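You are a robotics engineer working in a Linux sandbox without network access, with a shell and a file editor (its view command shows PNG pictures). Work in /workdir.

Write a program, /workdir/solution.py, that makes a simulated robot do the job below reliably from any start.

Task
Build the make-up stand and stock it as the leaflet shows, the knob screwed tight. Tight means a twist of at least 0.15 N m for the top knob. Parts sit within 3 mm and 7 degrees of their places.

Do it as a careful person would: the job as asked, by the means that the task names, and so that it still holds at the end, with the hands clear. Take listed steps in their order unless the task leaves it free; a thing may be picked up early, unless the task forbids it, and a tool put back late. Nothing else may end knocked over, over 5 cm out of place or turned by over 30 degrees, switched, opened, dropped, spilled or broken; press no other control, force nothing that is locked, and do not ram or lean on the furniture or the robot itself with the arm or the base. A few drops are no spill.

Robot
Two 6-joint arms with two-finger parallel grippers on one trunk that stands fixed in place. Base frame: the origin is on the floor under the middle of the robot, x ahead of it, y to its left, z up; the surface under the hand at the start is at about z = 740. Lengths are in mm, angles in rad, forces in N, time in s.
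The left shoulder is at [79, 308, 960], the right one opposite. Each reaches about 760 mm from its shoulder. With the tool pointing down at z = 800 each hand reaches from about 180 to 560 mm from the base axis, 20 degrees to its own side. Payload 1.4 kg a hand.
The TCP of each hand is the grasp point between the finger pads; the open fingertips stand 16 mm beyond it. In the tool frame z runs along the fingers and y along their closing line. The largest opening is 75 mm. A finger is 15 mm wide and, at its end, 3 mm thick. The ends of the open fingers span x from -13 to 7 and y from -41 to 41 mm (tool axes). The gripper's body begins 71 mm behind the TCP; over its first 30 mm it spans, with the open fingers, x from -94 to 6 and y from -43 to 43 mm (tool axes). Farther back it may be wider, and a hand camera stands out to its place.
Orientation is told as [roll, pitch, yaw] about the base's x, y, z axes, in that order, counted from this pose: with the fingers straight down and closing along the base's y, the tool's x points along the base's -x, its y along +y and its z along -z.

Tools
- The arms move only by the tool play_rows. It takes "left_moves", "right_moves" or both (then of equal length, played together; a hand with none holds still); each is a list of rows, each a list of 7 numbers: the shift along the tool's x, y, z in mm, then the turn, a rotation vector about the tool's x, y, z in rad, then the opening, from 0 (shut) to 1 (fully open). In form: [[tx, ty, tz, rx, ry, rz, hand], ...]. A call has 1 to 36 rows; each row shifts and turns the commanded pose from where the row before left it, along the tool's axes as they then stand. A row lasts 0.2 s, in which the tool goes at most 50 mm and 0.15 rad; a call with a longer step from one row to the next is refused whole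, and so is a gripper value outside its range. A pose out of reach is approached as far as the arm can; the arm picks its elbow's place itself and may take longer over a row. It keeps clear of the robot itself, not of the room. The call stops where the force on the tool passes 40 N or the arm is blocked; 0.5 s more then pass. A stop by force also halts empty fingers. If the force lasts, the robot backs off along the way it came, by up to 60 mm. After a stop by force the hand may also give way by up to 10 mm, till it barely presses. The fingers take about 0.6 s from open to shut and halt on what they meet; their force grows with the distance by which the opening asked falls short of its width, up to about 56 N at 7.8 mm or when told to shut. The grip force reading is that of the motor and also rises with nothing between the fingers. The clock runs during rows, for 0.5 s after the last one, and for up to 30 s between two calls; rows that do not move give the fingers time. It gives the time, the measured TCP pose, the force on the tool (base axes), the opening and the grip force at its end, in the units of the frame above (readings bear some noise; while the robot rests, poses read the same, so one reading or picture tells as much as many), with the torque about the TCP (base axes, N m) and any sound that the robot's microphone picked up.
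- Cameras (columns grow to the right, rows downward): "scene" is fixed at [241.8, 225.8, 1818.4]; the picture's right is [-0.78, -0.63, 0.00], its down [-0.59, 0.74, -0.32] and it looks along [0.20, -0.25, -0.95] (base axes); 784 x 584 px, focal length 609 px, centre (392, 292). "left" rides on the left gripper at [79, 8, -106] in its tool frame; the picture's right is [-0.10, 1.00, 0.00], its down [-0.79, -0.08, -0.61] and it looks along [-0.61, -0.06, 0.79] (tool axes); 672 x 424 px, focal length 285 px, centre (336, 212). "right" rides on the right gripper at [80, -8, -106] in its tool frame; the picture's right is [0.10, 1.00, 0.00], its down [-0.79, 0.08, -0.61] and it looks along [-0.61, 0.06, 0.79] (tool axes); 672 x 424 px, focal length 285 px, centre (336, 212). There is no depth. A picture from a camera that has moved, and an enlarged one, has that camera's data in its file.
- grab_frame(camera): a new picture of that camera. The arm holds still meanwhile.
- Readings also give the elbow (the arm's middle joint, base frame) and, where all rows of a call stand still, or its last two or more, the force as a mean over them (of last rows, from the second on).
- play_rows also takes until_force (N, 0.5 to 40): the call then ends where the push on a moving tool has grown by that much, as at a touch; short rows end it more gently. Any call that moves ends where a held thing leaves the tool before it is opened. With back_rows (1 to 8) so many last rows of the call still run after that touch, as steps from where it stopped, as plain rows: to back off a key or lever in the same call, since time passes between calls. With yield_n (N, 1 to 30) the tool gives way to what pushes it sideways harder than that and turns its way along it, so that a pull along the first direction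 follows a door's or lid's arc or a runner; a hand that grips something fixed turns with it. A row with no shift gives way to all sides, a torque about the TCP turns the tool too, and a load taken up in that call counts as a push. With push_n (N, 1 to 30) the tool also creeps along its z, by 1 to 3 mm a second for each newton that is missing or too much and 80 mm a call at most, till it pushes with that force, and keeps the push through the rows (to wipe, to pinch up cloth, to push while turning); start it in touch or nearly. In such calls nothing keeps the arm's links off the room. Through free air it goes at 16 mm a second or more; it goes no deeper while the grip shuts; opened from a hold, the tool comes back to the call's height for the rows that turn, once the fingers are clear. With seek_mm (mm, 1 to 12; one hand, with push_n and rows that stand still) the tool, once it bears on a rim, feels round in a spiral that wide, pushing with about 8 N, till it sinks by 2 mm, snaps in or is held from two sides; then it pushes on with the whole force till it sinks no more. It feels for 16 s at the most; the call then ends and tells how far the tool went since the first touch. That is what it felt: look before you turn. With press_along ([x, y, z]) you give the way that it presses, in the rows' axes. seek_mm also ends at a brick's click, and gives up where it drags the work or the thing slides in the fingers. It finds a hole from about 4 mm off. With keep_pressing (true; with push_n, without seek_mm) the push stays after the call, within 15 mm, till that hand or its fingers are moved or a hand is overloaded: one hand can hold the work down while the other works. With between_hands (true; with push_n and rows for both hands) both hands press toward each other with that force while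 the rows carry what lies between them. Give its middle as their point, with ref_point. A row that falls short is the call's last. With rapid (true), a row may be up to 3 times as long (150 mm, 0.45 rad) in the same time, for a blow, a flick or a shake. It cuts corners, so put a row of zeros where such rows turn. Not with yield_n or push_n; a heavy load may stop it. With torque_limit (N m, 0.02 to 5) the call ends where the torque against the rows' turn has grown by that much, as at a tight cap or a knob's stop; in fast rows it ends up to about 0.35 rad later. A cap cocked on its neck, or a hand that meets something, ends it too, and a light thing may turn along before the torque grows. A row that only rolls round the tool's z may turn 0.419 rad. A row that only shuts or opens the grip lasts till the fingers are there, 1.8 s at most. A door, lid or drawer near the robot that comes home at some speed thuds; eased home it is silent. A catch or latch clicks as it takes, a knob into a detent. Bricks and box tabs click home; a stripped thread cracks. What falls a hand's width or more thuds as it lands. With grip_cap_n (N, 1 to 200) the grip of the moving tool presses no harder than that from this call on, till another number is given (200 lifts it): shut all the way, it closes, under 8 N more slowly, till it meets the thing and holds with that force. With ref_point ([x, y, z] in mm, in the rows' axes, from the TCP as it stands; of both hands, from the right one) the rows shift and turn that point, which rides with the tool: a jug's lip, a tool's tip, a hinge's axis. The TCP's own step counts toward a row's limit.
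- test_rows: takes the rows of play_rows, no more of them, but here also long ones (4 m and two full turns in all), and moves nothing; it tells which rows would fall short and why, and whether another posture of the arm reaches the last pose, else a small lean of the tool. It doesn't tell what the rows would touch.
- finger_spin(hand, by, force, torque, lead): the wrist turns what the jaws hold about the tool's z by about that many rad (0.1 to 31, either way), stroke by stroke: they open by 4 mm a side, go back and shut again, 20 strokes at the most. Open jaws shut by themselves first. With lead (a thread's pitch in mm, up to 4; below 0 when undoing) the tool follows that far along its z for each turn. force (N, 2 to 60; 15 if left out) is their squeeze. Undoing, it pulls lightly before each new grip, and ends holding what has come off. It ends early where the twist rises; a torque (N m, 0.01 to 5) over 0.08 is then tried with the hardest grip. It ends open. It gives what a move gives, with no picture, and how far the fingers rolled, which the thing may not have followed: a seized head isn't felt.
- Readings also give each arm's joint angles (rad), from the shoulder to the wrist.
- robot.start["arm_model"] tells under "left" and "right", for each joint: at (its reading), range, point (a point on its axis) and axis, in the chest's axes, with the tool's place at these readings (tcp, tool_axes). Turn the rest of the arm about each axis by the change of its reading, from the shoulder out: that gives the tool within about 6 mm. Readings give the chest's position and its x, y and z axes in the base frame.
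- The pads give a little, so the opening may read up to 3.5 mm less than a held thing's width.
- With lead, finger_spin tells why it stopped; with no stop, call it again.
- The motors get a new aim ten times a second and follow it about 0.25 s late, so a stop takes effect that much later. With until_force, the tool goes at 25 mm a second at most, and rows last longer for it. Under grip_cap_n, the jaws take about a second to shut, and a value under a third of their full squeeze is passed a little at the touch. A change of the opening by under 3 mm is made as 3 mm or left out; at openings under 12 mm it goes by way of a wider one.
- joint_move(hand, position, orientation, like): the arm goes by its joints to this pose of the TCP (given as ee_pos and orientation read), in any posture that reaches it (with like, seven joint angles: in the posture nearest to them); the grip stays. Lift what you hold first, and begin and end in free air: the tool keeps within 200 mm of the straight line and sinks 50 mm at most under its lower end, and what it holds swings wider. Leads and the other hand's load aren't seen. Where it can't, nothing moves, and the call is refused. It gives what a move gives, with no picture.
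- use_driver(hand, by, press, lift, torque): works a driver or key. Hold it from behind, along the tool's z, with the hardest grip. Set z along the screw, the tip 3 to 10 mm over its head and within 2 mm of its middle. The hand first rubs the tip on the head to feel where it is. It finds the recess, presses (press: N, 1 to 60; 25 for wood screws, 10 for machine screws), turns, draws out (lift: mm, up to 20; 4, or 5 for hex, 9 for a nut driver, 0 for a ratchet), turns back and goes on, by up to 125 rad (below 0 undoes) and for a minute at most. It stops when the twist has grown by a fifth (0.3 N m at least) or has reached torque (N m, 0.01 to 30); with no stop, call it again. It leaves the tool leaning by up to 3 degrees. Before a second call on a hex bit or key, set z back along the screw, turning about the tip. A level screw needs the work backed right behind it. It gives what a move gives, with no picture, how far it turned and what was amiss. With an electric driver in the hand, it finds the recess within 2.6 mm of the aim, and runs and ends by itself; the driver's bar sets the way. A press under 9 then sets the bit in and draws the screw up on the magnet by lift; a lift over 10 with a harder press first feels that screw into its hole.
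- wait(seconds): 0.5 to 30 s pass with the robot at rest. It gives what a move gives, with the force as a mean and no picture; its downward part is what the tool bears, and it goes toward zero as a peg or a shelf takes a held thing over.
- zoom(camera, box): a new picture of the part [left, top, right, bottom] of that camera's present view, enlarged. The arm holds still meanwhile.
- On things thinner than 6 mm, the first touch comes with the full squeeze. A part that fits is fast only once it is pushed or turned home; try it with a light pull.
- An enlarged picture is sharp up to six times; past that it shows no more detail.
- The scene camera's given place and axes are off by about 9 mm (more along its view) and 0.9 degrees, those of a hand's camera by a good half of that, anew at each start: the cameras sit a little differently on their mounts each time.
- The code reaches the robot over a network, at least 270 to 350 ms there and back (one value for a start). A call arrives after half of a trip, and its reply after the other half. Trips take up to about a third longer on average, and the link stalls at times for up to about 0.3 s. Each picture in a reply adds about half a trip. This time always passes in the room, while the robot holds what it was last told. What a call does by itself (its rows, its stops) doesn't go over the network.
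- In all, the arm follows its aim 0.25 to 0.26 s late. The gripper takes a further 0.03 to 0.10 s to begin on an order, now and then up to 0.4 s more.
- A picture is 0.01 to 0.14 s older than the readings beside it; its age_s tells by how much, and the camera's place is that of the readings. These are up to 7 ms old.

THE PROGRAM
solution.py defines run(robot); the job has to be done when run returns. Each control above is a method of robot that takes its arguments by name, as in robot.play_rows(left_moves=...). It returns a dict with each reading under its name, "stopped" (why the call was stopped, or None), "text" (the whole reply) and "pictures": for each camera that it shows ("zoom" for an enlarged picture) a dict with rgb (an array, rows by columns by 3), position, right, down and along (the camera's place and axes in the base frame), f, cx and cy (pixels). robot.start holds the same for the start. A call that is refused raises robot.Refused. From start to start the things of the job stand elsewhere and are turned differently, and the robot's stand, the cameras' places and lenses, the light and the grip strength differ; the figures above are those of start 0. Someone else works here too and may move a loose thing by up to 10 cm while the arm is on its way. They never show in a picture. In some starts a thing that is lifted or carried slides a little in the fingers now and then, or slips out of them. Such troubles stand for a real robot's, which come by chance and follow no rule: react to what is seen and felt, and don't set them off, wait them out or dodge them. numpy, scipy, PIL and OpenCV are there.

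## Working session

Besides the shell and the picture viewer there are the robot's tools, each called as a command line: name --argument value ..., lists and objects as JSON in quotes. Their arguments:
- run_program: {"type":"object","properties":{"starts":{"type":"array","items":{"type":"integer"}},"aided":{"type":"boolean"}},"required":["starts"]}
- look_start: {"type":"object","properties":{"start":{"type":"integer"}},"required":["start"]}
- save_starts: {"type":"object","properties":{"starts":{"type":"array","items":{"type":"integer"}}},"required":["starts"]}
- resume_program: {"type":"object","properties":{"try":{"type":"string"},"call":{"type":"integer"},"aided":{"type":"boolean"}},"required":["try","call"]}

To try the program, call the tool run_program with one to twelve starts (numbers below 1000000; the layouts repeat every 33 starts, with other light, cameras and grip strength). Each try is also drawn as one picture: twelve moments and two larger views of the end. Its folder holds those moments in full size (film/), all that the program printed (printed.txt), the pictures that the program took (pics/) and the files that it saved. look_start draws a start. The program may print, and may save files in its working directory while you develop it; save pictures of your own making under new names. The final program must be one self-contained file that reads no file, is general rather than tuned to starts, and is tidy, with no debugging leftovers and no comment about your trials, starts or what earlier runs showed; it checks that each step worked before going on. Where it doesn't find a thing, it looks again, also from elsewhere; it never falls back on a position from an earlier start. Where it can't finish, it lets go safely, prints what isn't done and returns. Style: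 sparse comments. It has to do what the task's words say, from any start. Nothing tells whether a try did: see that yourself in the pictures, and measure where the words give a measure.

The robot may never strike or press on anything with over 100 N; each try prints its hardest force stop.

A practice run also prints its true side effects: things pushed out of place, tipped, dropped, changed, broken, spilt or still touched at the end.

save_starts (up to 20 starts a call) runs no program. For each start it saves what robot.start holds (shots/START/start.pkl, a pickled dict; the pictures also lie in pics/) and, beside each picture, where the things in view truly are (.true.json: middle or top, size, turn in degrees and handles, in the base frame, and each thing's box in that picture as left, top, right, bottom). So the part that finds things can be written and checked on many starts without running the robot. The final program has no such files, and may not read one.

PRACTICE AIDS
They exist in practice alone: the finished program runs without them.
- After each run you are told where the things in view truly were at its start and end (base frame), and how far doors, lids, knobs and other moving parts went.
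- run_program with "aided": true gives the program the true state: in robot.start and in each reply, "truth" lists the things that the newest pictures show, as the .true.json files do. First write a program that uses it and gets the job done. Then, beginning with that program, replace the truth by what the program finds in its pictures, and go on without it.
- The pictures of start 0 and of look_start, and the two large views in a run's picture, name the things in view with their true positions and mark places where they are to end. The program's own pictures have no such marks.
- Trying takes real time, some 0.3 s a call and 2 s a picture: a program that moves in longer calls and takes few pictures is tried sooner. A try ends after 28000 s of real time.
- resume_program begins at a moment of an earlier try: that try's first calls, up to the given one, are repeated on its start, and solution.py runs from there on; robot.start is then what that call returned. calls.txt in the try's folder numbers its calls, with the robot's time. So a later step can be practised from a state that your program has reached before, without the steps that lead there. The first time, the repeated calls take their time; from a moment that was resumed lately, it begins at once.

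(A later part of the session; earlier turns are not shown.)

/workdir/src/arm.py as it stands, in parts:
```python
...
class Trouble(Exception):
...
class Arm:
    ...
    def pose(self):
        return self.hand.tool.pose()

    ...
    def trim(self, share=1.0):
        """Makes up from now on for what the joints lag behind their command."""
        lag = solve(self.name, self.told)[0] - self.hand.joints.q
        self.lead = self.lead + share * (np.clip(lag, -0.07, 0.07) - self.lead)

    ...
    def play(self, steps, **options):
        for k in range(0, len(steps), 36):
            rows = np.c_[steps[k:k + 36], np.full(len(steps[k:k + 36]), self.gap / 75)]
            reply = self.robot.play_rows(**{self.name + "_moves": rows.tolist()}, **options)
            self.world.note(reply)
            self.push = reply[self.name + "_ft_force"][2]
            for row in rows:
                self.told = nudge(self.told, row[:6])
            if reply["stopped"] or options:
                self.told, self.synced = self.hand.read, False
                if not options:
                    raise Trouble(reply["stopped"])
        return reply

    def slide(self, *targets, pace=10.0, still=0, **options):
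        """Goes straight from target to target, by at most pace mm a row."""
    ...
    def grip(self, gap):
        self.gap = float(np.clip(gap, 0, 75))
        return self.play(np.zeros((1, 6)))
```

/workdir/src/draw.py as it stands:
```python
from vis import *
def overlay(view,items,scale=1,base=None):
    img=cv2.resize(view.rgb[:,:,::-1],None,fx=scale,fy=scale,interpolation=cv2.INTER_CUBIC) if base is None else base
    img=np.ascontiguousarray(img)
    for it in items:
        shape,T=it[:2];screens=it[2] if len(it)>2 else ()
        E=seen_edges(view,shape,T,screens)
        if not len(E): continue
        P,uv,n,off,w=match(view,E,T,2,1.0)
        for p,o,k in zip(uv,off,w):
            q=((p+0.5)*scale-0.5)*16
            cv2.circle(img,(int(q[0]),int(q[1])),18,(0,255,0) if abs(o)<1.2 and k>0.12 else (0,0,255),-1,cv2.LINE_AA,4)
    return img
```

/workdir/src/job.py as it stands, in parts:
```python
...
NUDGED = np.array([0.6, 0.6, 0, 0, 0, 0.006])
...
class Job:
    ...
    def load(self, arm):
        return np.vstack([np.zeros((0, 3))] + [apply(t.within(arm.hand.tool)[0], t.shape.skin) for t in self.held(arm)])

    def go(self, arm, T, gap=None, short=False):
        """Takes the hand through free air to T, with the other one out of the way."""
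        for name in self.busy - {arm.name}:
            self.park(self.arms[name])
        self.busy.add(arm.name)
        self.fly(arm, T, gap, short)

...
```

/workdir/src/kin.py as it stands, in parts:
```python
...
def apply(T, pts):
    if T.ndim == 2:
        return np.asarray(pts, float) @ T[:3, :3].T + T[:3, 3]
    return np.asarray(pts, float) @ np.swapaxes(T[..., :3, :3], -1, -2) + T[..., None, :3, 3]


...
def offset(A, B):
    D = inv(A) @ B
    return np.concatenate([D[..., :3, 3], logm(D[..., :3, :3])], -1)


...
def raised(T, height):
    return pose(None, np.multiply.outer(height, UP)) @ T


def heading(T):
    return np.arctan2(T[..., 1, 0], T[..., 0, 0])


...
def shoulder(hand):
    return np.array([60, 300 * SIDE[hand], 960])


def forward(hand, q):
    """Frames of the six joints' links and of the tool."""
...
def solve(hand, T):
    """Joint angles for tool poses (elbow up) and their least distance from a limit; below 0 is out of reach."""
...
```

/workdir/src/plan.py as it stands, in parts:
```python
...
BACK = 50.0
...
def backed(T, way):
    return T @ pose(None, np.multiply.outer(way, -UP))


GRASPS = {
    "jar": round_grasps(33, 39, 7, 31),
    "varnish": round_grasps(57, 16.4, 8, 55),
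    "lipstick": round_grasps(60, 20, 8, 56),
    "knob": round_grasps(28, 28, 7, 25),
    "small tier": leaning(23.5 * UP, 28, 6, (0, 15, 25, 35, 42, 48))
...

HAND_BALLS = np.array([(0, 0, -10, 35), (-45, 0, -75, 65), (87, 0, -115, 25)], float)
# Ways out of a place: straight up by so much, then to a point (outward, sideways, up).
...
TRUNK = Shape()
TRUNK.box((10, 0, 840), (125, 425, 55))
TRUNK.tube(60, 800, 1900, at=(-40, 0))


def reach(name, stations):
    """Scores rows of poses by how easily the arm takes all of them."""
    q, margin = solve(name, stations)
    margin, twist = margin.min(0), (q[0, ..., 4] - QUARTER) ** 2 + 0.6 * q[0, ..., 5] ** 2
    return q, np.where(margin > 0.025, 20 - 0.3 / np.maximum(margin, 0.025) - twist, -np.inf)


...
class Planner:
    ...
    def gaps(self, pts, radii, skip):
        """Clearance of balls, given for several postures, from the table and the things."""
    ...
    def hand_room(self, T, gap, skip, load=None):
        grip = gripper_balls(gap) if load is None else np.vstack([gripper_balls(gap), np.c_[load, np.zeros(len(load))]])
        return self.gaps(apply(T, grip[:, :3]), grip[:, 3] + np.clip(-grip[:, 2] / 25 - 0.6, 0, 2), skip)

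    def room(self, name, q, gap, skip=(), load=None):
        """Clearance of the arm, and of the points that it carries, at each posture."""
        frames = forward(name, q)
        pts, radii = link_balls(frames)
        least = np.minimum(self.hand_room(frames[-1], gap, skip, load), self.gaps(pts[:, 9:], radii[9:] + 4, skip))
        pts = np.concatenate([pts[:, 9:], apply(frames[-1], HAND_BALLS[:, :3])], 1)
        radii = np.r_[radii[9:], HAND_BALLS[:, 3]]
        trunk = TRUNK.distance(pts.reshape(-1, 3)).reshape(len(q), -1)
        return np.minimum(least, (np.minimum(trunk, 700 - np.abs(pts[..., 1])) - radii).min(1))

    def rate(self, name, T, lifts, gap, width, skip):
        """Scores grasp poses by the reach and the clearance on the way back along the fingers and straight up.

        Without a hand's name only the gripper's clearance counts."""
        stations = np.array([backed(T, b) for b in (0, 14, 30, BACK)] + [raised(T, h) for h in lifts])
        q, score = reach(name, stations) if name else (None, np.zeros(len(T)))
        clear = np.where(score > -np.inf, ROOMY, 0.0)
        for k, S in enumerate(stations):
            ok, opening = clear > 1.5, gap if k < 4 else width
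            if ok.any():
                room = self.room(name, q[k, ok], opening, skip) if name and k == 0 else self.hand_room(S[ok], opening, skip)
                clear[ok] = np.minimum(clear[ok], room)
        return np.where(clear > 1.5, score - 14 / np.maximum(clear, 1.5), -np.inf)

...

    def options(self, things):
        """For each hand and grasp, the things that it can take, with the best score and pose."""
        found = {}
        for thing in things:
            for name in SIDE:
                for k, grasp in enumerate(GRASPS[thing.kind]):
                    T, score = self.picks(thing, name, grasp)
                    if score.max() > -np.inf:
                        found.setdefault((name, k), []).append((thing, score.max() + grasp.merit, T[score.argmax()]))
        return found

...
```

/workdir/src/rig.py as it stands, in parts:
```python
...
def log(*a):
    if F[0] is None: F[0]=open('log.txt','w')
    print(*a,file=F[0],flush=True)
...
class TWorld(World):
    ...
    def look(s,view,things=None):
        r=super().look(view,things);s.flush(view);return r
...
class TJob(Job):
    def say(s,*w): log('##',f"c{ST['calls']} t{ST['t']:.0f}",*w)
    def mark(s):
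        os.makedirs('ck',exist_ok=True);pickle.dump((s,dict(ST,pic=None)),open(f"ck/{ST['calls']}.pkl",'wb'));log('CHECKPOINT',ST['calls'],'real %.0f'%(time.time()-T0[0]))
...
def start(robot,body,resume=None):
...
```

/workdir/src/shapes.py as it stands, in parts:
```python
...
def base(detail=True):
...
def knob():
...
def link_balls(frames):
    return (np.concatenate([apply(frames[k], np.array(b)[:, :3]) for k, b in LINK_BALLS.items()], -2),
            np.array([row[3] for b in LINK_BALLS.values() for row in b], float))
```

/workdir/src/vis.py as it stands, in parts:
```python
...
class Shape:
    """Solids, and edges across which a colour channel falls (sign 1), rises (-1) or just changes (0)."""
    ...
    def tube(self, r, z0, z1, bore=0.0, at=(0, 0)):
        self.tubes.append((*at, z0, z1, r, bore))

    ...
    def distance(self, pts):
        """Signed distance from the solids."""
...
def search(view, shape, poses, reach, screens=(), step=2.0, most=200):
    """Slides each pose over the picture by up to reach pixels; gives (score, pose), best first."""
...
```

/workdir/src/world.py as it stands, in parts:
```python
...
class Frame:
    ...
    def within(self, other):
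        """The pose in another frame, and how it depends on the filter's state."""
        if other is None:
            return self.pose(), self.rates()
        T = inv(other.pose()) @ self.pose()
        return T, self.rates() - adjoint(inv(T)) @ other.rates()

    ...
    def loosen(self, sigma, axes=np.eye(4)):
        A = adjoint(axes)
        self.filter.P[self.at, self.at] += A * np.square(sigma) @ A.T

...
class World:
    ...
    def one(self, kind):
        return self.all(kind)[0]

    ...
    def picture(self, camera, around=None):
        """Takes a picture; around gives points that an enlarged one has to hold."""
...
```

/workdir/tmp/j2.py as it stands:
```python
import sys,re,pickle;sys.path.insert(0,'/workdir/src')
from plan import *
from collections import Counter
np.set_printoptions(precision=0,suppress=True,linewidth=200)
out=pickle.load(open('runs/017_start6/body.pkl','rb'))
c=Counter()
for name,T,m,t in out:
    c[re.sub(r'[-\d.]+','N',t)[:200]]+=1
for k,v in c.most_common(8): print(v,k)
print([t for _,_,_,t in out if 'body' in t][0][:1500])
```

```bash
cd /workdir; cat >> tmp/j2.py <<'E'
print()
B=[];FREE=[]
for name,T,m,t in out:
    g=re.search(r"\(row (\d+): ([^;]*); short by ([\d.]+) mm",t)
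    if not g: FREE+=[(name,x) for x in T[::3]];continue
    k=int(g[1])-2
    if k<1: continue
    FREE+=[(name,x) for x in T[:k][::-1][::2]]
    if 'joint' in g[2] or 'reach' in g[2]: continue
    B.append((g[2],name,T[k]))
print(Counter(b[0] for b in B))
rows=[]
for why,name,T in B:
    fr=forward(name,solve(name,T)[0]);pts,r=link_balls(fr);pts=np.vstack([pts[9:],apply(T,HAND_BALLS[:,:3])]);r=np.r_[r[9:],HAND_BALLS[:,3]]
    d=TRUNK.distance(pts)-r;k=d.argmin()
    rows.append((why[-10:],k,pts[k,2],name[0],pts[k],round(d[k]),apply(T,(87,0,-115))))
for r in sorted(rows,key=lambda r:r[:3]):
    if 'body' in r[0]: print(r[1],*r[3:])
pickle.dump((B,FREE),open('tmp/body.pkl','wb'))
E
OMP_NUM_THREADS=1 python tmp/j2.py | tail -n +11
```

```text
Counter({"the arm would meet the robot's body": 179, 'the arm would meet the other arm': 15})
8 r [ 153. -435.  906.] -16 [ 121. -443.  770.]
8 l [169. 419. 917.] 1 [137. 454. 785.]
9 r [ 160. -441.  913.] -3 [  97. -471.  800.]
11 l [165. 113. 820.] -5 [ 78. 113. 925.]
11 l [170. 165. 850.] 0 [ 60. 154. 929.]
11 l [182.  92. 850.] 12 [101. 123. 955.]
11 r [ 168. -116.  850.] -2 [  81. -124.  955.]
11 l [175. 331. 888.] 5 [ 60. 395. 927.]
11 r [ 184. -286.  889.] 14 [ 168. -164.  947.]
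11 r [ 174. -323.  889.] 4 [  99. -225.  947.]
11 l [160. 152. 890.] -10 [ 67. 214. 969.]
11 r [ 178. -328.  890.] 8 [ 134. -430.  969.]
11 r [ 160. -153.  927.] 5 [ 123. -284.  930.]
11 l [181. 252. 927.] 21 [ 87. 155. 947.]
11 l [206. 285. 928.] 43 [ 89. 226. 967.]
11 l [178. 304. 928.] 19 [ 81. 391. 967.]
11 r [ 172. -362.  928.] 15 [  53. -417.  967.]
11 l [212. 289. 988.] 86 [  82.  274. 1027.]
11 l [215. 271. 988.] 88 [  86.  290. 1027.]
12 l [226. 117. 850.] 26 [213. 248. 890.]
12 r [ 223. -371.  855.] 23 [ 237. -263.  770.]
12 r [ 221. -217.  855.] 21 [ 224. -325.  770.]
12 r [226. 106. 858.] 26 [199.  -8. 785.]
12 r [225.  -7. 858.] 25 [ 281. -110.  785.]
12 l [220. 444. 859.] 22 [214. 307. 864.]
12 l [226. 109. 861.] 26 [202. 232. 802.]
12 l [230. 187. 862.] 30 [275. 316. 842.]
12 l [219.  43. 862.] 19 [215. 179. 842.]
12 r [ 223. -423.  862.] 23 [  98. -478.  842.]
12 r [ 235. -113.  862.] 35 [ 304. -225.  822.]
12 r [ 224. -332.  865.] 24 [ 208. -463.  905.]
12 r [233. -40. 865.] 33 [ 283. -162.  905.]
12 l [225.  14. 870.] 25 [284. 105. 785.]
12 l [225.  -2. 870.] 25 [275.  95. 785.]
12 r [225. 125. 870.] 25 [187.  24. 785.]
12 r [ 223. -191.  873.] 23 [ 242. -306.  800.]
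12 l [223.  89. 874.] 23 [228. 227. 879.]
12 l [221. 348. 874.] 21 [230. 211. 879.]
12 r [ 220. -154.  876.] 20 [ 278. -264.  817.]
12 r [ 227. -220.  876.] 27 [ 203. -342.  817.]
12 r [ 206. -477.  876.] 23 [ 263. -366.  817.]
12 l [222.  75. 877.] 22 [291. 193. 857.]
12 r [223.   3. 877.] 23 [ 255. -129.  857.]
12 r [ 227. -251.  877.] 27 [ 212. -382.  837.]
12 l [213. 458. 877.] 20 [181. 330. 837.]
12 l [224. 102. 877.] 24 [297. 211. 837.]
12 r [ 224. -255.  877.] 24 [ 214. -386.  837.]
12 l [213. 435. 885.] 14 [170. 560. 925.]
12 l [223.  86. 893.] 23 [277. 189. 820.]
12 r [ 231. -420.  894.] 31 [ 168. -543.  899.]
12 r [ 228. -399.  894.] 28 [ 159. -518.  899.]
12 l [216. 381. 894.] 16 [241. 246. 899.]
12 l [225. 270. 894.] 25 [208. 133. 899.]
12 l [196. 478. 897.] 16 [271. 363. 877.]
12 l [223. 183. 897.] 23 [209. 318. 877.]
12 l [225.  69. 897.] 25 [208. 205. 877.]
12 r [214. -32. 897.] 14 [ 278. -153.  877.]
12 r [212.  -5. 897.] 12 [ 298. -111.  877.]
12 r [ 212. -140.  915.] 14 [ 184. -269.  955.]
12 r [ 227. -133.  915.] 29 [147. -28. 955.]
12 l [222. 175. 915.] 24 [175. 299. 955.]
12 l [213. 254. 915.] 16 [197. 385. 955.]
12 r [ 208. -111.  915.] 11 [ 190. -242.  955.]
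12 l [209. 345. 920.] 13 [186. 239. 835.]
12 l [211. 258. 920.] 15 [177. 361. 835.]
12 l [213.  52. 923.] 18 [280. 147. 850.]
12 r [ 207. -193.  924.] 13 [ 204. -331.  929.]
12 r [ 210. -385.  924.] 15 [ 194. -248.  929.]
12 r [213.   8. 924.] 19 [ 189. -128.  929.]
12 r [207.  29. 926.] 14 [282. -71. 867.]
12 l [209. 101. 926.] 15 [184. 223. 867.]
12 l [204. 423. 927.] 11 [ 80. 480. 907.]
13 r [154. -55. 770.] -1 [154. -55. 770.]
13 r [176. -59. 785.] 16 [176. -59. 785.]
13 r [ 176. -107.  785.] 16 [ 176. -107.  785.]
13 r [177. -93. 785.] 17 [177. -93. 785.]
13 l [167.  90. 785.] 7 [167.  90. 785.]
13 l [171. 154. 785.] 11 [171. 154. 785.]
13 r [ 169. -142.  800.] 9 [ 169. -142.  800.]
13 r [188. -89. 802.] 28 [188. -89. 802.]
13 l [183. 136. 802.] 23 [183. 136. 802.]
13 l [171. 420. 802.] 11 [171. 420. 802.]
13 r [ 184. -182.  802.] 24 [ 184. -182.  802.]
13 l [180.  69. 802.] 20 [180.  69. 802.]
13 r [ 185. -161.  802.] 25 [ 185. -161.  802.]
13 l [168.  80. 805.] 8 [168.  80. 805.]
13 r [ 172. -125.  805.] 12 [ 172. -125.  805.]
13 r [ 173. -140.  817.] 13 [ 173. -140.  817.]
13 r [ 181. -125.  817.] 21 [ 181. -125.  817.]
13 l [185. 151. 817.] 25 [185. 151. 817.]
13 r [  64. -447.  822.] -3 [  64. -447.  822.]
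13 l [177. 159. 822.] 17 [177. 159. 822.]
13 r [ 164. -190.  822.] 4 [ 164. -190.  822.]
13 r [ 181. -176.  822.] 21 [ 181. -176.  822.]
13 r [ 169. -431.  835.] 9 [ 169. -431.  835.]
13 l [184. 354. 835.] 24 [184. 354. 835.]
13 r [ 167. -426.  837.] 7 [ 167. -426.  837.]
13 l [167. 439. 837.] 10 [167. 439. 837.]
13 r [ 176. -435.  837.] 17 [ 176. -435.  837.]
13 r [ 170. -101.  837.] 10 [ 170. -101.  837.]
13 l [183.  87. 837.] 23 [183.  87. 837.]
13 l [181. 361. 837.] 21 [181. 361. 837.]
13 l [162. 437. 842.] 4 [162. 437. 842.]
13 l [167. 370. 842.] 7 [167. 370. 842.]
13 l [181. 405. 842.] 21 [181. 405. 842.]
13 r [ 180. -365.  850.] 20 [ 180. -365.  850.]
13 l [169. 149. 850.] 9 [169. 149. 850.]
13 l [173. 178. 857.] 13 [173. 178. 857.]
13 r [ 172. -297.  857.] 12 [ 172. -297.  857.]
13 r [ 181. -389.  857.] 21 [ 181. -389.  857.]
13 r [ 175. -323.  857.] 15 [ 175. -323.  857.]
13 r [ 162. -187.  857.] 2 [ 162. -187.  857.]
13 l [163. 346. 864.] 3 [163. 346. 864.]
13 l [171. 267. 864.] 11 [171. 267. 864.]
13 l [158. 204. 864.] -2 [158. 204. 864.]
13 r [ 157. -276.  864.] -3 [ 157. -276.  864.]
13 r [164.  54. 864.] 4 [164.  54. 864.]
13 l [160. 229. 864.] 0 [160. 229. 864.]
13 l [163. 120. 864.] 3 [163. 120. 864.]
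13 l [183. 252. 864.] 23 [183. 252. 864.]
13 r [ 114. -433.  867.] -17 [ 114. -433.  867.]
13 l [149. 115. 867.] -11 [149. 115. 867.]
13 r [  84. -412.  875.] -38 [  84. -412.  875.]
13 r [ 136. -101.  877.] -24 [ 136. -101.  877.]
13 r [ 153. -461.  877.] 16 [ 153. -461.  877.]
13 l [108. 219. 879.] -41 [108. 219. 879.]
13 l [143. 231. 879.] -17 [143. 231. 879.]
13 l [ 81. 442. 879.] -8 [ 81. 442. 879.]
13 r [114. -52. 879.] -41 [114. -52. 879.]
13 r [ 108. -217.  879.] -41 [ 108. -217.  879.]
13 r [ 101. -472.  879.] 22 [ 101. -472.  879.]
13 l [144. 317. 879.] -16 [144. 317. 879.]
13 r [  96. -194.  879.] -41 [  96. -194.  879.]
13 r [ 110. -284.  879.] -41 [ 110. -284.  879.]
13 r [ 177. -187.  887.] 17 [ 177. -187.  887.]
13 l [106. 219. 887.] -33 [106. 219. 887.]
13 l [115. 248. 890.] -30 [115. 248. 890.]
13 r [ 105. -272.  890.] -30 [ 105. -272.  890.]
13 l [116. 355. 890.] -30 [116. 355. 890.]
13 l [122. 306. 890.] -30 [122. 306. 890.]
13 l [111. 272. 890.] -30 [111. 272. 890.]
13 r [ 126. -164.  890.] -30 [ 126. -164.  890.]
13 r [ 176. -367.  890.] 16 [ 176. -367.  890.]
13 l [103. 336. 890.] -30 [103. 336. 890.]
13 r [ 185. -341.  890.] 25 [ 185. -341.  890.]
13 r [ 90. -13. 899.] -21 [ 90. -13. 899.]
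13 r [ 103. -232.  899.] -21 [ 103. -232.  899.]
13 r [ 135. -219.  899.] -21 [ 135. -219.  899.]
13 r [ 153. -319.  905.] -5 [ 153. -319.  905.]
13 r [  96. -193.  905.] -15 [  96. -193.  905.]
13 l [115. 271. 907.] -13 [115. 271. 907.]
13 r [ 130. -278.  907.] -13 [ 130. -278.  907.]
13 l [120. 304. 907.] -13 [120. 304. 907.]
13 r [  84. -137.  907.] -13 [  84. -137.  907.]
13 l [129. 417. 907.] -13 [129. 417. 907.]
13 r [109. -28. 907.] -13 [109. -28. 907.]
13 l [ 81.  37. 907.] -13 [ 81.  37. 907.]
13 l [118. 324. 907.] -13 [118. 324. 907.]
13 r [ 115. -208.  915.] -5 [ 115. -208.  915.]
13 l [127. 269. 915.] -5 [127. 269. 915.]
13 r [ 129. -266.  925.] 5 [ 129. -266.  925.]
13 r [ 134. -292.  927.] 7 [ 134. -292.  927.]
13 l [126. 269. 927.] 7 [126. 269. 927.]
13 l [102. 217. 929.] 9 [102. 217. 929.]
13 r [ 125. -307.  929.] 9 [ 125. -307.  929.]
13 l [ 96. 374. 929.] 9 [ 96. 374. 929.]
13 l [ 83. 357. 929.] 9 [ 83. 357. 929.]
13 l [ 88. 431. 929.] 9 [ 88. 431. 929.]
13 r [  81. -422.  929.] 9 [  81. -422.  929.]
13 r [ 105. -344.  947.] 27 [ 105. -344.  947.]
13 r [ 131. -300.  947.] 27 [ 131. -300.  947.]
13 l [145. 289. 947.] 28 [145. 289. 947.]
13 l [135. 314. 967.] 47 [135. 314. 967.]
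13 l [120. 242. 969.] 49 [120. 242. 969.]
13 l [149. 295. 975.] 56 [149. 295. 975.]
13 r [ 131. -275.  987.] 67 [ 131. -275.  987.]
13 r [ 133. -290.  987.] 67 [ 133. -290.  987.]
13 l [112. 314. 990.] 70 [112. 314. 990.]
13 r [ 102. -343.  990.] 70 [ 102. -343.  990.]
```

```bash
cd /workdir; cat > tmp/j3.py <<'E'
import sys,re,pickle;sys.path.insert(0,'/workdir/src')
from plan import *
np.set_printoptions(precision=0,suppress=True,linewidth=200)
B,FREE=pickle.load(open('tmp/body.pkl','rb'))
B=[(n,T) for w,n,T in B if 'body' in w]
S=Shape();S.box((20,0,838),(140,425,50));S.tube(60,800,1900,at=(-40,0))
for y in(-300,300): S.tube(70,880,990,at=(60,y))
HB=np.array([(0,0,-10,35),(-25,0,-80,58),(-70,0,-82,48),(10,0,-135,42),(87,0,-115,26)],float)
def cl(L):
    P=[]
    for name,T in L:
        pts,r=link_balls(forward(name,solve(name,T)[0]));P.append(np.vstack([pts[9:],apply(T,HB[:,:3])]))
    r=np.r_[r[9:],HB[:,3]];P=np.array(P)
    return S.distance(P.reshape(-1,3)).reshape(len(P),-1)-r,P
d,P=cl(B);print(np.percentile(d.min(1),[0,5,25,50,75,90,95,100]))
for i in np.argsort(-d.min(1))[:14]: k=d[i].argmin();print(k,d[i,k].round(),P[i,k],P[i,-1])
d,P=cl(FREE);print(len(d),[(d.min(1)<x).sum() for x in(0,-5,-10,-20)])
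for i in np.argsort(d.min(1))[:10]: k=d[i].argmin();print(k,d[i,k].round(),P[i,k],P[i,-1])
E
OMP_NUM_THREADS=1 python tmp/j3.py
```

```text
[-44. -35. -23. -11.   0.   6.  10.  18.]
13 18.0 [226. -98. 882.] [ 304. -225.  822.]
13 15.0 [223. -17. 872.] [ 283. -162.  905.]
13 15.0 [223. 168. 879.] [275. 316. 842.]
13 13.0 [221.   6. 894.] [284. 105. 785.]
13 13.0 [221.  -9. 894.] [275.  95. 785.]
12 12.0 [230. 101. 881.] [277. 189. 820.]
13 11.0 [219.   2. 882.] [ 281. -110.  785.]
15 11.0 [  86.  290. 1027.] [  86.  290. 1027.]
15 11.0 [  82.  274. 1027.] [  82.  274. 1027.]
12 10.0 [228. -16. 873.] [ 255. -129.  857.]
12 8.0 [ 226. -207.  861.] [ 242. -306.  800.]
12 7.0 [ 214. -461.  866.] [ 263. -366.  817.]
12 7.0 [ 225. -356.  841.] [ 237. -263.  770.]
13 7.0 [214.  88. 897.] [297. 211. 837.]
4162 [np.int64(406), np.int64(336), np.int64(227), np.int64(122)]
15 -39.0 [ 147. -412.  875.] [ 147. -412.  875.]
15 -39.0 [ 133. -412.  875.] [ 133. -412.  875.]
15 -39.0 [ 105. -412.  875.] [ 105. -412.  875.]
15 -39.0 [  91. -412.  875.] [  91. -412.  875.]
15 -39.0 [ 119. -412.  875.] [ 119. -412.  875.]
14 -37.0 [132. 320. 961.] [123. 355. 890.]
15 -37.0 [ 143. -101.  877.] [ 143. -101.  877.]
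11 -36.0 [149. -30. 887.] [ 15. -54. 890.]
15 -36.0 [ 112. -272.  890.] [ 112. -272.  890.]
15 -35.0 [115. 219. 879.] [115. 219. 879.]
```

```bash
cd /workdir; python - <<'E'
import re
p=open('src/plan.py').read()
p=p.replace("HAND_BALLS = np.array([(0, 0, -10, 35), (-45, 0, -75, 65), (87, 0, -115, 25)], float)",
"HAND_BALLS = np.array([(0, 0, -10, 35), (-25, 0, -80, 62), (-70, 0, -82, 48), (10, 0, -135, 52), (87, 0, -115, 27)], float)")
p=p.replace("""TRUNK.box((10, 0, 840), (125, 425, 55))
TRUNK.tube(60, 800, 1900, at=(-40, 0))
""","""TRUNK.box((20, 0, 838), (145, 425, 52))
TRUNK.tube(60, 800, 1900, at=(-40, 0))
for side in SIDE:
    TRUNK.tube(72, 880, 1000, at=shoulder(side)[:2])


def trunk_room(pts, radii):
    return (np.minimum(TRUNK.distance(pts.reshape(-1, 3)).reshape(pts.shape[:-1]), 700 - np.abs(pts[..., 1])) - radii).min(-1)
""")
old=p[p.index("        least = np.minimum(self.hand_room(frames[-1]"):p.index("    def rate(")]
p=p.replace(old,"""        return np.min([self.hand_room(frames[-1], gap, skip, load), self.gaps(pts[:, 9:], radii[9:] + 4, skip),
                       trunk_room(pts[:, 9:], radii[9:]), trunk_room(apply(frames[-1], HAND_BALLS[:, :3]), HAND_BALLS[:, 3])], 0)

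""")
p=p.replace("""    return q, np.where(margin > 0.025, 20 -""","""    free = trunk_room(apply(stations[[0, -2]], HAND_BALLS[:, :3]), HAND_BALLS[:, 3]).min(0) > 4
    return q, np.where(free & (margin > 0.025), 20 -""")
p=p.replace("""    def options(self, things):""","""    def sweep(self, knob, name, grasp):
        \"\"\"The headings, in clockwise order, through which a hand can turn the knob on its stud.\"\"\"
        place = knob.pose()[:3, 3]
        out = place - shoulder(name)
        angles = np.arctan2(out[1], out[0]) + np.arange(100, -101, -5) * DEG
        T = pose(rz(angles), place) @ grasp.T
        q, margin = solve(name, np.array([T, raised(T, 12)]))
        ok = np.r_[False, (margin.min(0) > 0.1) & (self.room(name, q[0], grasp.width + 24, [knob]) > 7), False]
        return max((angles[a:b] for a, b in np.flatnonzero(np.diff(ok)).reshape(-1, 2)), key=len, default=angles[:0])

    def options(self, things):""")
open('src/plan.py','w').write(p)
p=open('src/arm.py').read()
p=p.replace("""            if reply["stopped"] or options:
                self.told, self.synced = self.hand.read, False
                if not options:
                    raise Trouble(reply["stopped"])
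""","""            stop = reply["stopped"] or ("would meet" in reply["text"] and "the robot is in its own way")
            if stop or options:
                self.told, self.synced = self.hand.read, False
                if not options:
                    raise Trouble(stop)
""")
open('src/arm.py','w').write(p)
E
cat > solution.py <<'E'
import sys;sys.path.insert(0,'/workdir/src')
from rig import *
def body(j):
    w=j.world;knob=w.one('knob');base=w.one('base');tier=w.one('small tier')
    for n in SIDE:
        log(n,[5*(len(j.plan.sweep(knob,n,g))-1) for g in GRASPS['knob']])
    score,name,k=max((min(len(j.plan.sweep(knob,n,g)),37)+4*g.merit,n,k) for n in SIDE for k,g in enumerate(GRASPS['knob']))
    g=GRASPS['knob'][k];arm=j.arms[name];A=j.plan.sweep(knob,name,g);log(name,k,np.degrees(A))
    def height(): return knob.within(base)[0][2,3]-120
    def aim(a,dz=0): return pose(rz(a),apply(base.pose(),(120+height()+dz)*UP))@g.T
    j.go(arm,backed(aim(A[0]),BACK),52)
    w.look(w.picture(name));arm.trim()
    arm.slide(aim(A[0]),pace=8,still=2)
    for s in range(5):
        base.loosen(2*NUDGED);knob.loosen((.1,.1,.6,0,0,0))
        w.look(w.picture(name,apply(tier.pose(),CUBE*(70,70,30)+30*UP)),[tier,knob])
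        j.say('stroke',s,'h %.2f'%height(),base.pose()[:3,3],'%.1f'%np.degrees(heading(base.pose())),offset(aim(A[0]),arm.pose())[:3])
        arm.trim(.7);arm.slide(aim(A[0]),still=1)
        arm.grip(0)
        for part in np.array_split(A,5):
            r=arm.slide(*(aim(a,-1) for a in part),pace=28,still=0);log('    tq',r[name+'_ft_torque'],(arm.pose()@inv(g.T))[:3,3]-knob.pose()[:3,3])
        r=arm.slide(still=2);log('    tq',r[name+'_ft_torque'],(arm.pose()@inv(g.T))[:3,3]-knob.pose()[:3,3])
        arm.grip(52)
        for part in np.array_split(A[::-1],5):
            arm.slide(*(aim(a) for a in part),pace=28);log('    back',(arm.pose()@inv(g.T))[:3,3]-knob.pose()[:3,3])
        arm.slide(still=3)
        j.mark()
def run(robot): start(robot,body,resume=('016_start8',326))
E
```

```text
(no output)
```

resume_program --try "016_start8" --call 326

```text
start 8: the program ran to its end; ended at 608 s after 1 calls; force stops 0; side effects: none; picture: runs/018_start8/film.png
truly, at the start (base frame, mm): large tier middle [481.0, 228.0, 750.0], turned -87.0 degrees; small tier middle [414.0, -126.0, 753.0], turned -179.0 degrees; divider panel middle [418.0, 425.0, 786.0], turned -60.0 degrees; night cream jar middle [313.0, 436.0, 759.0], turned 61.0 degrees; nail varnish bottle middle [270.0, -229.0, 774.0], turned -148.0 degrees; navy lipstick middle [490.0, -356.0, 776.0], turned -28.0 degrees; divider panel middle [451.0, 445.0, 786.0], turned -60.0 degrees; night cream jar middle [286.0, 344.0, 759.0], turned -147.0 degrees; nail varnish bottle middle [429.0, -320.0, 774.0], turned -173.0 degrees; navy lipstick middle [582.0, -284.0, 776.0], turned 42.0 degrees; divider panel middle [484.0, 464.0, 786.0], turned -60.0 degrees; night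 cream jar middle [590.0, -31.0, 759.0], turned 42.0 degrees; nail varnish bottle middle [466.0, -266.0, 774.0], turned 58.0 degrees; navy lipstick middle [642.0, -196.0, 776.0], turned 24.0 degrees; divider panel middle [517.0, 483.0, 786.0], turned -60.0 degrees; night cream jar middle [292.0, -112.0, 759.0], turned -62.0 degrees
truly, at the end (base frame, mm): large tier middle [440.0, 50.0, 764.0], turned -94.0 degrees; small tier middle [440.0, 50.0, 847.0], turned -91.0 degrees; night cream jar middle [398.0, 14.0, 777.0], turned -116.0 degrees; nail varnish bottle middle [270.0, -229.0, 774.0], turned -148.0 degrees; navy lipstick middle [490.0, -356.0, 776.0], turned -28.0 degrees; divider panel middle [391.0, 53.0, 796.0], turned -4.0 degrees; nail varnish bottle middle [429.0, -320.0, 774.0], turned -173.0 degrees; navy lipstick middle [582.0, -284.0, 776.0], turned 42.0 degrees; divider panel middle [444.0, 98.0, 796.0], turned -94.0 degrees; nail varnish bottle middle [466.0, -266.0, 774.0], turned 58.0 degrees; navy lipstick middle [642.0, -196.0, 776.0], turned 24.0 degrees; night cream jar middle [405.0, 92.0, 777.0], turned -50.0 degrees; nail varnish bottle middle [398.0, -255.0, 774.0], turned -128.0 degrees; navy lipstick middle [283.0, -298.0, 776.0], turned -153.0 degrees; top knob middle [440.0, 50.0, 882.0], turned -92.0 degrees
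dy
    j.go(arm,backed(aim(A[0]),BACK),52)
    ~~~~^^^^^^^^^^^^^^^^^^^^^^^^^^^^^^^
  File "/workdir/src/job.py", line 152, in go
    self.fly(arm, T, gap, short)
    ~~~~~~~~^^^^^^^^^^^^^^^^^^^^
  File "/workdir/src/job.py", line 163, in fly
    raise Trouble("no free way")
arm.Trouble: no free way

missing [] seated 10 real 6 327 129
```

```bash
cd /workdir; head -8 runs/018_start8/log.txt | cut -c1-300; sed -i 's/np.array(\[T, raised(T, 12)\])/np.array([T, backed(T, 36)])/' src/plan.py; sed -i 's/backed(aim(A\[0\]),BACK)/backed(aim(A[0]),36)/' solution.py
```

```text
left [35, 200, 180, 170, 170, 160, 160, 160, 160]
right [-5, -5, 130, 140, 150, 150, 150, 150, 150]
left 1 [  66.   61.   56.   51.   46.   41.   36.   31.   26.   21.   16.   11.    6.    1.   -4.   -9.  -14.  -19.  -24.  -29.  -34.  -39.  -44.  -49.  -54.  -59.  -64.  -69.  -74.  -79.  -84.  -89.  -94.
  -99. -104. -109. -114. -119. -124. -129. -134.]
  c327 t607 play r n17 [ 229.9 -473.9  990.9] F [ 3.7 -2.9  2.6] gap 48.9 0.0  
Traceback (most recent call last):
  File "/workdir/src/rig.py", line 72, in start
    try: body(j)
```

resume_program --try "016_start8" --call 326

```text
start 8: the program ran to its end; ended at 780 s after 84 calls; force stops 0; side effects: none; picture: runs/019_start8/film.png
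truly, at the start (base frame, mm): large tier middle [481.0, 228.0, 750.0], turned -87.0 degrees; small tier middle [414.0, -126.0, 753.0], turned -179.0 degrees; divider panel middle [418.0, 425.0, 786.0], turned -60.0 degrees; night cream jar middle [313.0, 436.0, 759.0], turned 61.0 degrees; nail varnish bottle middle [270.0, -229.0, 774.0], turned -148.0 degrees; navy lipstick middle [490.0, -356.0, 776.0], turned -28.0 degrees; divider panel middle [451.0, 445.0, 786.0], turned -60.0 degrees; night cream jar middle [286.0, 344.0, 759.0], turned -147.0 degrees; nail varnish bottle middle [429.0, -320.0, 774.0], turned -173.0 degrees; navy lipstick middle [582.0, -284.0, 776.0], turned 42.0 degrees; divider panel middle [484.0, 464.0, 786.0], turned -60.0 degrees; night cream jar middle [590.0, -31.0, 759.0], turned 42.0 degrees; nail varnish bottle middle [466.0, -266.0, 774.0], turned 58.0 degrees; navy lipstick middle [642.0, -196.0, 776.0], turned 24.0 degrees; divider panel middle [517.0, 483.0, 786.0], turned -60.0 degrees; night cream jar middle [292.0, -112.0, 759.0], turned -62.0 degrees
truly, at the end (base frame, mm): large tier middle [442.0, 52.0, 764.0], turned -97.0 degrees; small tier middle [443.0, 52.0, 847.0], turned -94.0 degrees; divider panel middle [436.0, 5.0, 796.0], turned -97.0 degrees; nail varnish bottle middle [270.0, -229.0, 774.0], turned -148.0 degrees; navy lipstick middle [490.0, -356.0, 776.0], turned -28.0 degrees; divider panel middle [394.0, 58.0, 796.0], turned -7.0 degrees; nail varnish bottle middle [429.0, -320.0, 774.0], turned -173.0 degrees; navy lipstick middle [582.0, -284.0, 776.0], turned 42.0 degrees; divider panel middle [448.0, 100.0, 796.0], turned -97.0 degrees; nail varnish bottle middle [466.0, -266.0, 774.0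], turned 58.0 degrees; navy lipstick middle [642.0, -196.0, 776.0], turned 24.0 degrees; night cream jar middle [409.0, 96.0, 777.0], turned -53.0 degrees; nail varnish bottle middle [398.0, -255.0, 774.0], turned -128.0 degrees; navy lipstick middle [283.0, -298.0, 776.0], turned -153.0 degrees; top knob middle [442.0, 52.0, 880.0], turned -168.0 degrees; stand foot middle [442.0, 52.0, 806.0], turned -93.0 degrees
missing [] seated 10 real 338 410 135
```

```bash
cd /workdir; cut -c1-150 runs/019_start8/log.txt | grep -vE '^  c' | tail -n +4; grep -E '^  c' runs/019_start8/log.txt | sed -n 5,22p | cut -c1-150
```

```text
  p130 left f285 lar:1.00/21/s0/d0.8 rac:0.92/145/s13/d6.7 sma:0.95/416/s1/d1.1 kno:1.00/46/s1/d0.7
  p131 left f410 sma:0.94/392/s2/d2.3 kno:0.92/49/s0/d0.3
## c331 t616 stroke 0 h 8.28 [429.2  53.9 740. ] -1.1 [ 0.6  1.6 -1.5]
    tq [-0.01, 0.09, 0.09] [ 0.5  0.9 -3.3]
    tq [-0.09, -0.16, 0.12] [ 0.9  1.  -3.5]
    tq [-0.1, -0.1, 0.09] [ 0.9  0.7 -3.9]
    tq [-0.08, -0.27, 0.11] [ 1.7  1.6 -4. ]
    tq [-0.24, -0.21, 0.08] [ 1.7  1.5 -3.7]
    tq [-0.11, -0.13, 0.08] [ 2.2  1.9 -3.7]
    back [-0.8  1.8 -3.6]
    back [-1.   1.4 -3. ]
    back [ 2.8 -0.9 -0.5]
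    back [ 2.8 -1.5 -0. ]
    back [ 3.1 -1.  -0.6]
CHECKPOINT 346 real 77
  p132 left f410 sma:0.94/392/s9/d2.7 kno:0.98/48/s1/d0.5
## c347 t647 stroke 1 h 7.91 [429.8  55.4 740. ] -2.9 [ 1.5 -2.7 -1. ]
    tq [-0.08, -0.12, 0.06] [ 2.1  1.7 -2.1]
    tq [-0.02, -0.07, 0.06] [ 1.4  0.6 -2.6]
    tq [-0.19, -0.1, 0.11] [ 1.2 -0.4 -2.3]
    tq [0.08, 0.2, 0.05] [ 1.  -0.  -2.3]
    tq [0.25, 0.36, 0.08] [ 1.1 -0.  -2.4]
    tq [0.04, 0.24, 0.04] [ 1.   0.2 -2.4]
    back [-2.2  2.3 -3.3]
    back [-1.8  2.2 -3. ]
    back [ 0.2  0.2 -3.2]
    back [ 2.2 -0.4  0.6]
    back [ 1.4 -0.2  1.2]
CHECKPOINT 362 real 143
  p133 left f411 sma:0.94/391/s1/d1.1 kno:0.94/48/s1/d0.6
## c363 t680 stroke 2 h 7.43 [430.3  55.8 740. ] -3.4 [ 0.2 -0.9 -2.4]
    tq [-0.31, -0.25, 0.07] [ 0.7  1.1 -1. ]
    tq [-0.14, -0.08, 0.08] [ 0.2  1.  -1.1]
    tq [0.01, -0.03, 0.1] [ 0.3  0.9 -1.4]
    tq [-0.14, -0.21, 0.07] [ 0.8  0.3 -1.3]
    tq [-0.05, 0.0, 0.06] [ 1.   0.7 -1.5]
    tq [-0.05, 0.05, 0.06] [ 0.8  0.8 -1.4]
    back [-3.1  3.4 -4.9]
    back [-3.5  2.7 -4.6]
    back [-1.   1.4 -3.4]
    back [ 0.5  0.3 -0.2]
    back [-0.1 -0.  -0.4]
CHECKPOINT 378 real 208
  p134 left f406 sma:0.95/395/s1/d0.7 kno:0.88/48/s1/d0.7
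## c379 t713 stroke 3 h 6.88 [430.6  56.  740. ] -3.6 [ 1.2 -0.4 -1. ]
    tq [-0.12, -0.08, 0.1] [-0.   1.4 -0.7]
    tq [-0.07, -0.01, 0.06] [-0.2  1.9 -1. ]
    tq [-0.06, 0.16, 0.12] [-0.5  1.2 -1.1]
    tq [0.04, 0.26, 0.11] [ 0.1  1.2 -1.3]
    tq [-0.02, 0.01, 0.09] [ 1.1  1.  -1.5]
    tq [-0.06, 0.02, 0.08] [ 1.   1.3 -1.5]
    back [-3.9  3.5 -4.5]
    back [-4.4  3.4 -4.8]
    back [-0.7  1.1 -2.5]
    back [-0.1  0.2 -0.7]
    back [-0.3  1.1 -0.8]
CHECKPOINT 394 real 273
  p135 left f405 sma:0.95/391/s0/d0.6 kno:0.96/48/s1/d0.7
## c395 t746 stroke 4 h 6.37 [430.5  56.2 740. ] -3.7 [ 0.3  0.9 -0.9]
    tq [-0.16, -0.09, 0.08] [ 0.5  1.4 -0.3]
    tq [-0.04, -0.01, 0.12] [ 0.2  1.1 -0.5]
    tq [-0.07, -0.05, 0.11] [ 0.5  1.2 -0.6]
    tq [-0.01, 0.01, 0.1] [ 1.   0.7 -0.8]
    tq [0.2, 0.31, 0.06] [ 1.4  1.5 -0.5]
    tq [0.11, 0.34, 0.06] [ 1.3  1.5 -0.5]
    back [-2.4  3.2 -4.5]
    back [-2.6  2.6 -4.6]
    back [-0.8  0.8 -3.7]
    back [ 0.4  0.4 -0.4]
    back [-0.2  1.  -0.2]
CHECKPOINT 410 real 338
left [ 0.1 -0.7  0.4  2.5  1.3  0.   0.5  0.6  0.8] [ 1.7  0.1 -0.3]
right [ 0.1  0.2 -0.2  2.8  0.3  1.3  0.1  0.2  0. ] [1.1 0.4 1.2]
  c333 t619 play l n1 [440.4  45.  895.9] F [ 7.2 -5.7  0.9] gap 28.1 49.8  
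  c334 t622 play l n7 [440.5  43.9 895.9] F [ 5.5 -5.4  3.6] gap 28.1 50.6  
  c335 t624 play l n8 [441.2  43.1 896.1] F [-5.7  3.6 -0.7] gap 28.1 50.3  
  c336 t627 play l n8 [440.7  41.8 895.8] F [-7.   4.4 -0.4] gap 28.1 49.3  
  c337 t629 play l n7 [440.7  42.2 895.3] F [-8.4  4.6  0.4] gap 28.1 49.7  
  c338 t632 play l n7 [439.4  42.  895.1] F [-9.   5.3  0.7] gap 28.1 49.9  
  c339 t633 play l n2 [439.8  42.4 895.1] F [-0.7 -0.2  0.1] gap 28.1 49.9  
  c340 t634 play l n1 [439.4  41.9 895.1] F [-4.   1.5 -2.2] gap 52.3 0.0  
  c341 t637 play l n7 [438.2  42.3 895.6] F [ 7.4 -4.8  0.6] gap 52.3 0.1  
  c342 t639 play l n7 [438.9  42.3 896.6] F [ 7.8 -5.   0.5] gap 52.3 0.0  
  c343 t641 play l n7 [442.9  41.  899.4] F [-5.7  3.5 -1. ] gap 52.3 0.1  
  c344 t644 play l n6 [442.7  41.4 899.6] F [-7.4  4.6 -2.8] gap 52.3 0.1  
  c345 t646 play l n6 [442.6  42.8 898.5] F [-7.6  4.9 -1.2] gap 52.3 0.1  
  c346 t647 play l n3 [442.2  43.3 898.5] F [-7.1  5.5 -1.7] gap 52.3 0.0  
  c348 t649 play l n2 [440.7  47.6 895.8] F [ 4.8 -4.4  1.9] gap 52.3 0.1  
  c349 t651 play l n1 [442.4  47.2 896.5] F [ 3.1 -3.9  1.1] gap 28.1 50.3  
  c350 t654 play l n12 [443.3  46.3 896.7] F [ 5.7 -4.1  3.7] gap 28.1 50.2  
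  c351 t656 play l n7 [442.6  44.1 896.7] F [-6.9  3.5  0. ] gap 28.1 50.0  
```

```bash
cd /workdir
python - <<'E'
p=open('src/arm.py').read()
p=p.replace("""            if stop or options:
                self.told, self.synced = self.hand.read, False
                if not options:
                    raise Trouble(stop)
""","""            if stop:
                self.told, self.synced = self.hand.read, False
                if options:
                    break
                raise Trouble(stop)
""")
open('src/arm.py','w').write(p)
E
cat > solution.py <<'E'
import sys;sys.path.insert(0,'/workdir/src')
from rig import *
def body(j):
    w=j.world;knob=w.one('knob');base=w.one('base');tier=w.one('small tier')
    name='left';g=GRASPS['knob'][1];arm=j.arms[name];A=j.plan.sweep(knob,name,g);log(name,np.degrees(A))
    def height(): return knob.within(base)[0][2,3]-120
    def aim(a,dz=0): return pose(rz(a),apply(base.pose(),(120+height()+dz)*UP))@g.T
    for s in range(13):
        base.loosen(2*NUDGED);knob.loosen((.1,.1,.6,0,0,0))
        w.look(w.picture(name,apply(tier.pose(),CUBE*(70,70,30)+30*UP)),[tier,knob])
        j.say('stroke',s,'h %.2f'%height(),base.pose()[:3,3],'%.1f'%np.degrees(heading(base.pose())),offset(aim(A[0]),arm.pose())[:3])
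        arm.trim(.4);arm.slide(aim(A[0]),still=1)
        arm.grip(0)
        r=arm.slide(*(aim(a,-1) for a in A[::2]),pace=40,torque_limit=0.2);log('    tq',r[name+'_ft_torque'],(arm.pose()@inv(g.T))[:3,3]-knob.pose()[:3,3],np.degrees(heading(arm.pose()@inv(g.T))))
        if not arm.synced or 'orque' in r['text'].replace('ft_torque',''): log(r['text']);j.mark();return
        arm.grip(52)
        arm.slide(*(aim(a) for a in A[::-2]),pace=47,still=3)
        j.mark()
def run(robot): start(robot,body,resume=('019_start8',410))
E
```

```text
(no output)
```

resume_program --try "019_start8" --call 410

```text
start 8: the program ran to its end; ended at 990 s after 67 calls; force stops 0; side effects: mo knob is still touched; picture: runs/020_start8/film.png
truly, at the start (base frame, mm): large tier middle [481.0, 228.0, 750.0], turned -87.0 degrees; small tier middle [414.0, -126.0, 753.0], turned -179.0 degrees; divider panel middle [418.0, 425.0, 786.0], turned -60.0 degrees; night cream jar middle [313.0, 436.0, 759.0], turned 61.0 degrees; nail varnish bottle middle [270.0, -229.0, 774.0], turned -148.0 degrees; navy lipstick middle [490.0, -356.0, 776.0], turned -28.0 degrees; divider panel middle [451.0, 445.0, 786.0], turned -60.0 degrees; night cream jar middle [286.0, 344.0, 759.0], turned -147.0 degrees; nail varnish bottle middle [429.0, -320.0, 774.0], turned -173.0 degrees; navy lipstick middle [582.0, -284.0, 776.0], turned 42.0 degrees; divider panel middle [484.0, 464.0, 786.0], turned -60.0 degrees; night cream jar middle [590.0, -31.0, 759.0], turned 42.0 degrees; nail varnish bottle middle [466.0, -266.0, 774.0], turned 58.0 degrees; navy lipstick middle [642.0, -196.0, 776.0], turned 24.0 degrees; divider panel middle [517.0, 483.0, 786.0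], turned -60.0 degrees; night cream jar middle [292.0, -112.0, 759.0], turned -62.0 degrees
truly, at the end (base frame, mm): large tier middle [440.0, 60.0, 764.0], turned 137.0 degrees; small tier middle [441.0, 60.0, 847.0], turned 140.0 degrees; divider panel middle [406.0, 92.0, 796.0], turned 137.0 degrees; night cream jar middle [437.0, 116.0, 777.0], turned 119.0 degrees; nail varnish bottle middle [270.0, -229.0, 774.0], turned -148.0 degrees; navy lipstick middle [490.0, -356.0, 776.0], turned -28.0 degrees; divider panel middle [474.0, 95.0, 796.0], turned -133.0 degrees; night cream jar middle [443.0, 4.0, 777.0], turned 129.0 degrees; nail varnish bottle middle [429.0, -320.0, 774.0], turned -173.0 degrees; navy lipstick middle [582.0, -284.0, 776.0], turned 42.0 degrees; divider panel middle [476.0, 26.0, 796.0], turned 137.0 degrees; night cream jar middle [384.0, 57.0, 777.0], turned -53.0 degrees; nail varnish bottle middle [466.0, -266.0, 774.0], turned 58.0 degrees; navy lipstick middle [642.0, -196.0, 776.0], turned 24.0 degrees; divider panel middle [408.0, 25.0, 796.0], turned -133.0 degrees; nail varnish bottle middle [398.0, -255.0, 774.0], turned -128.0 degrees
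missing [] seated 10 real 454 477 145
```

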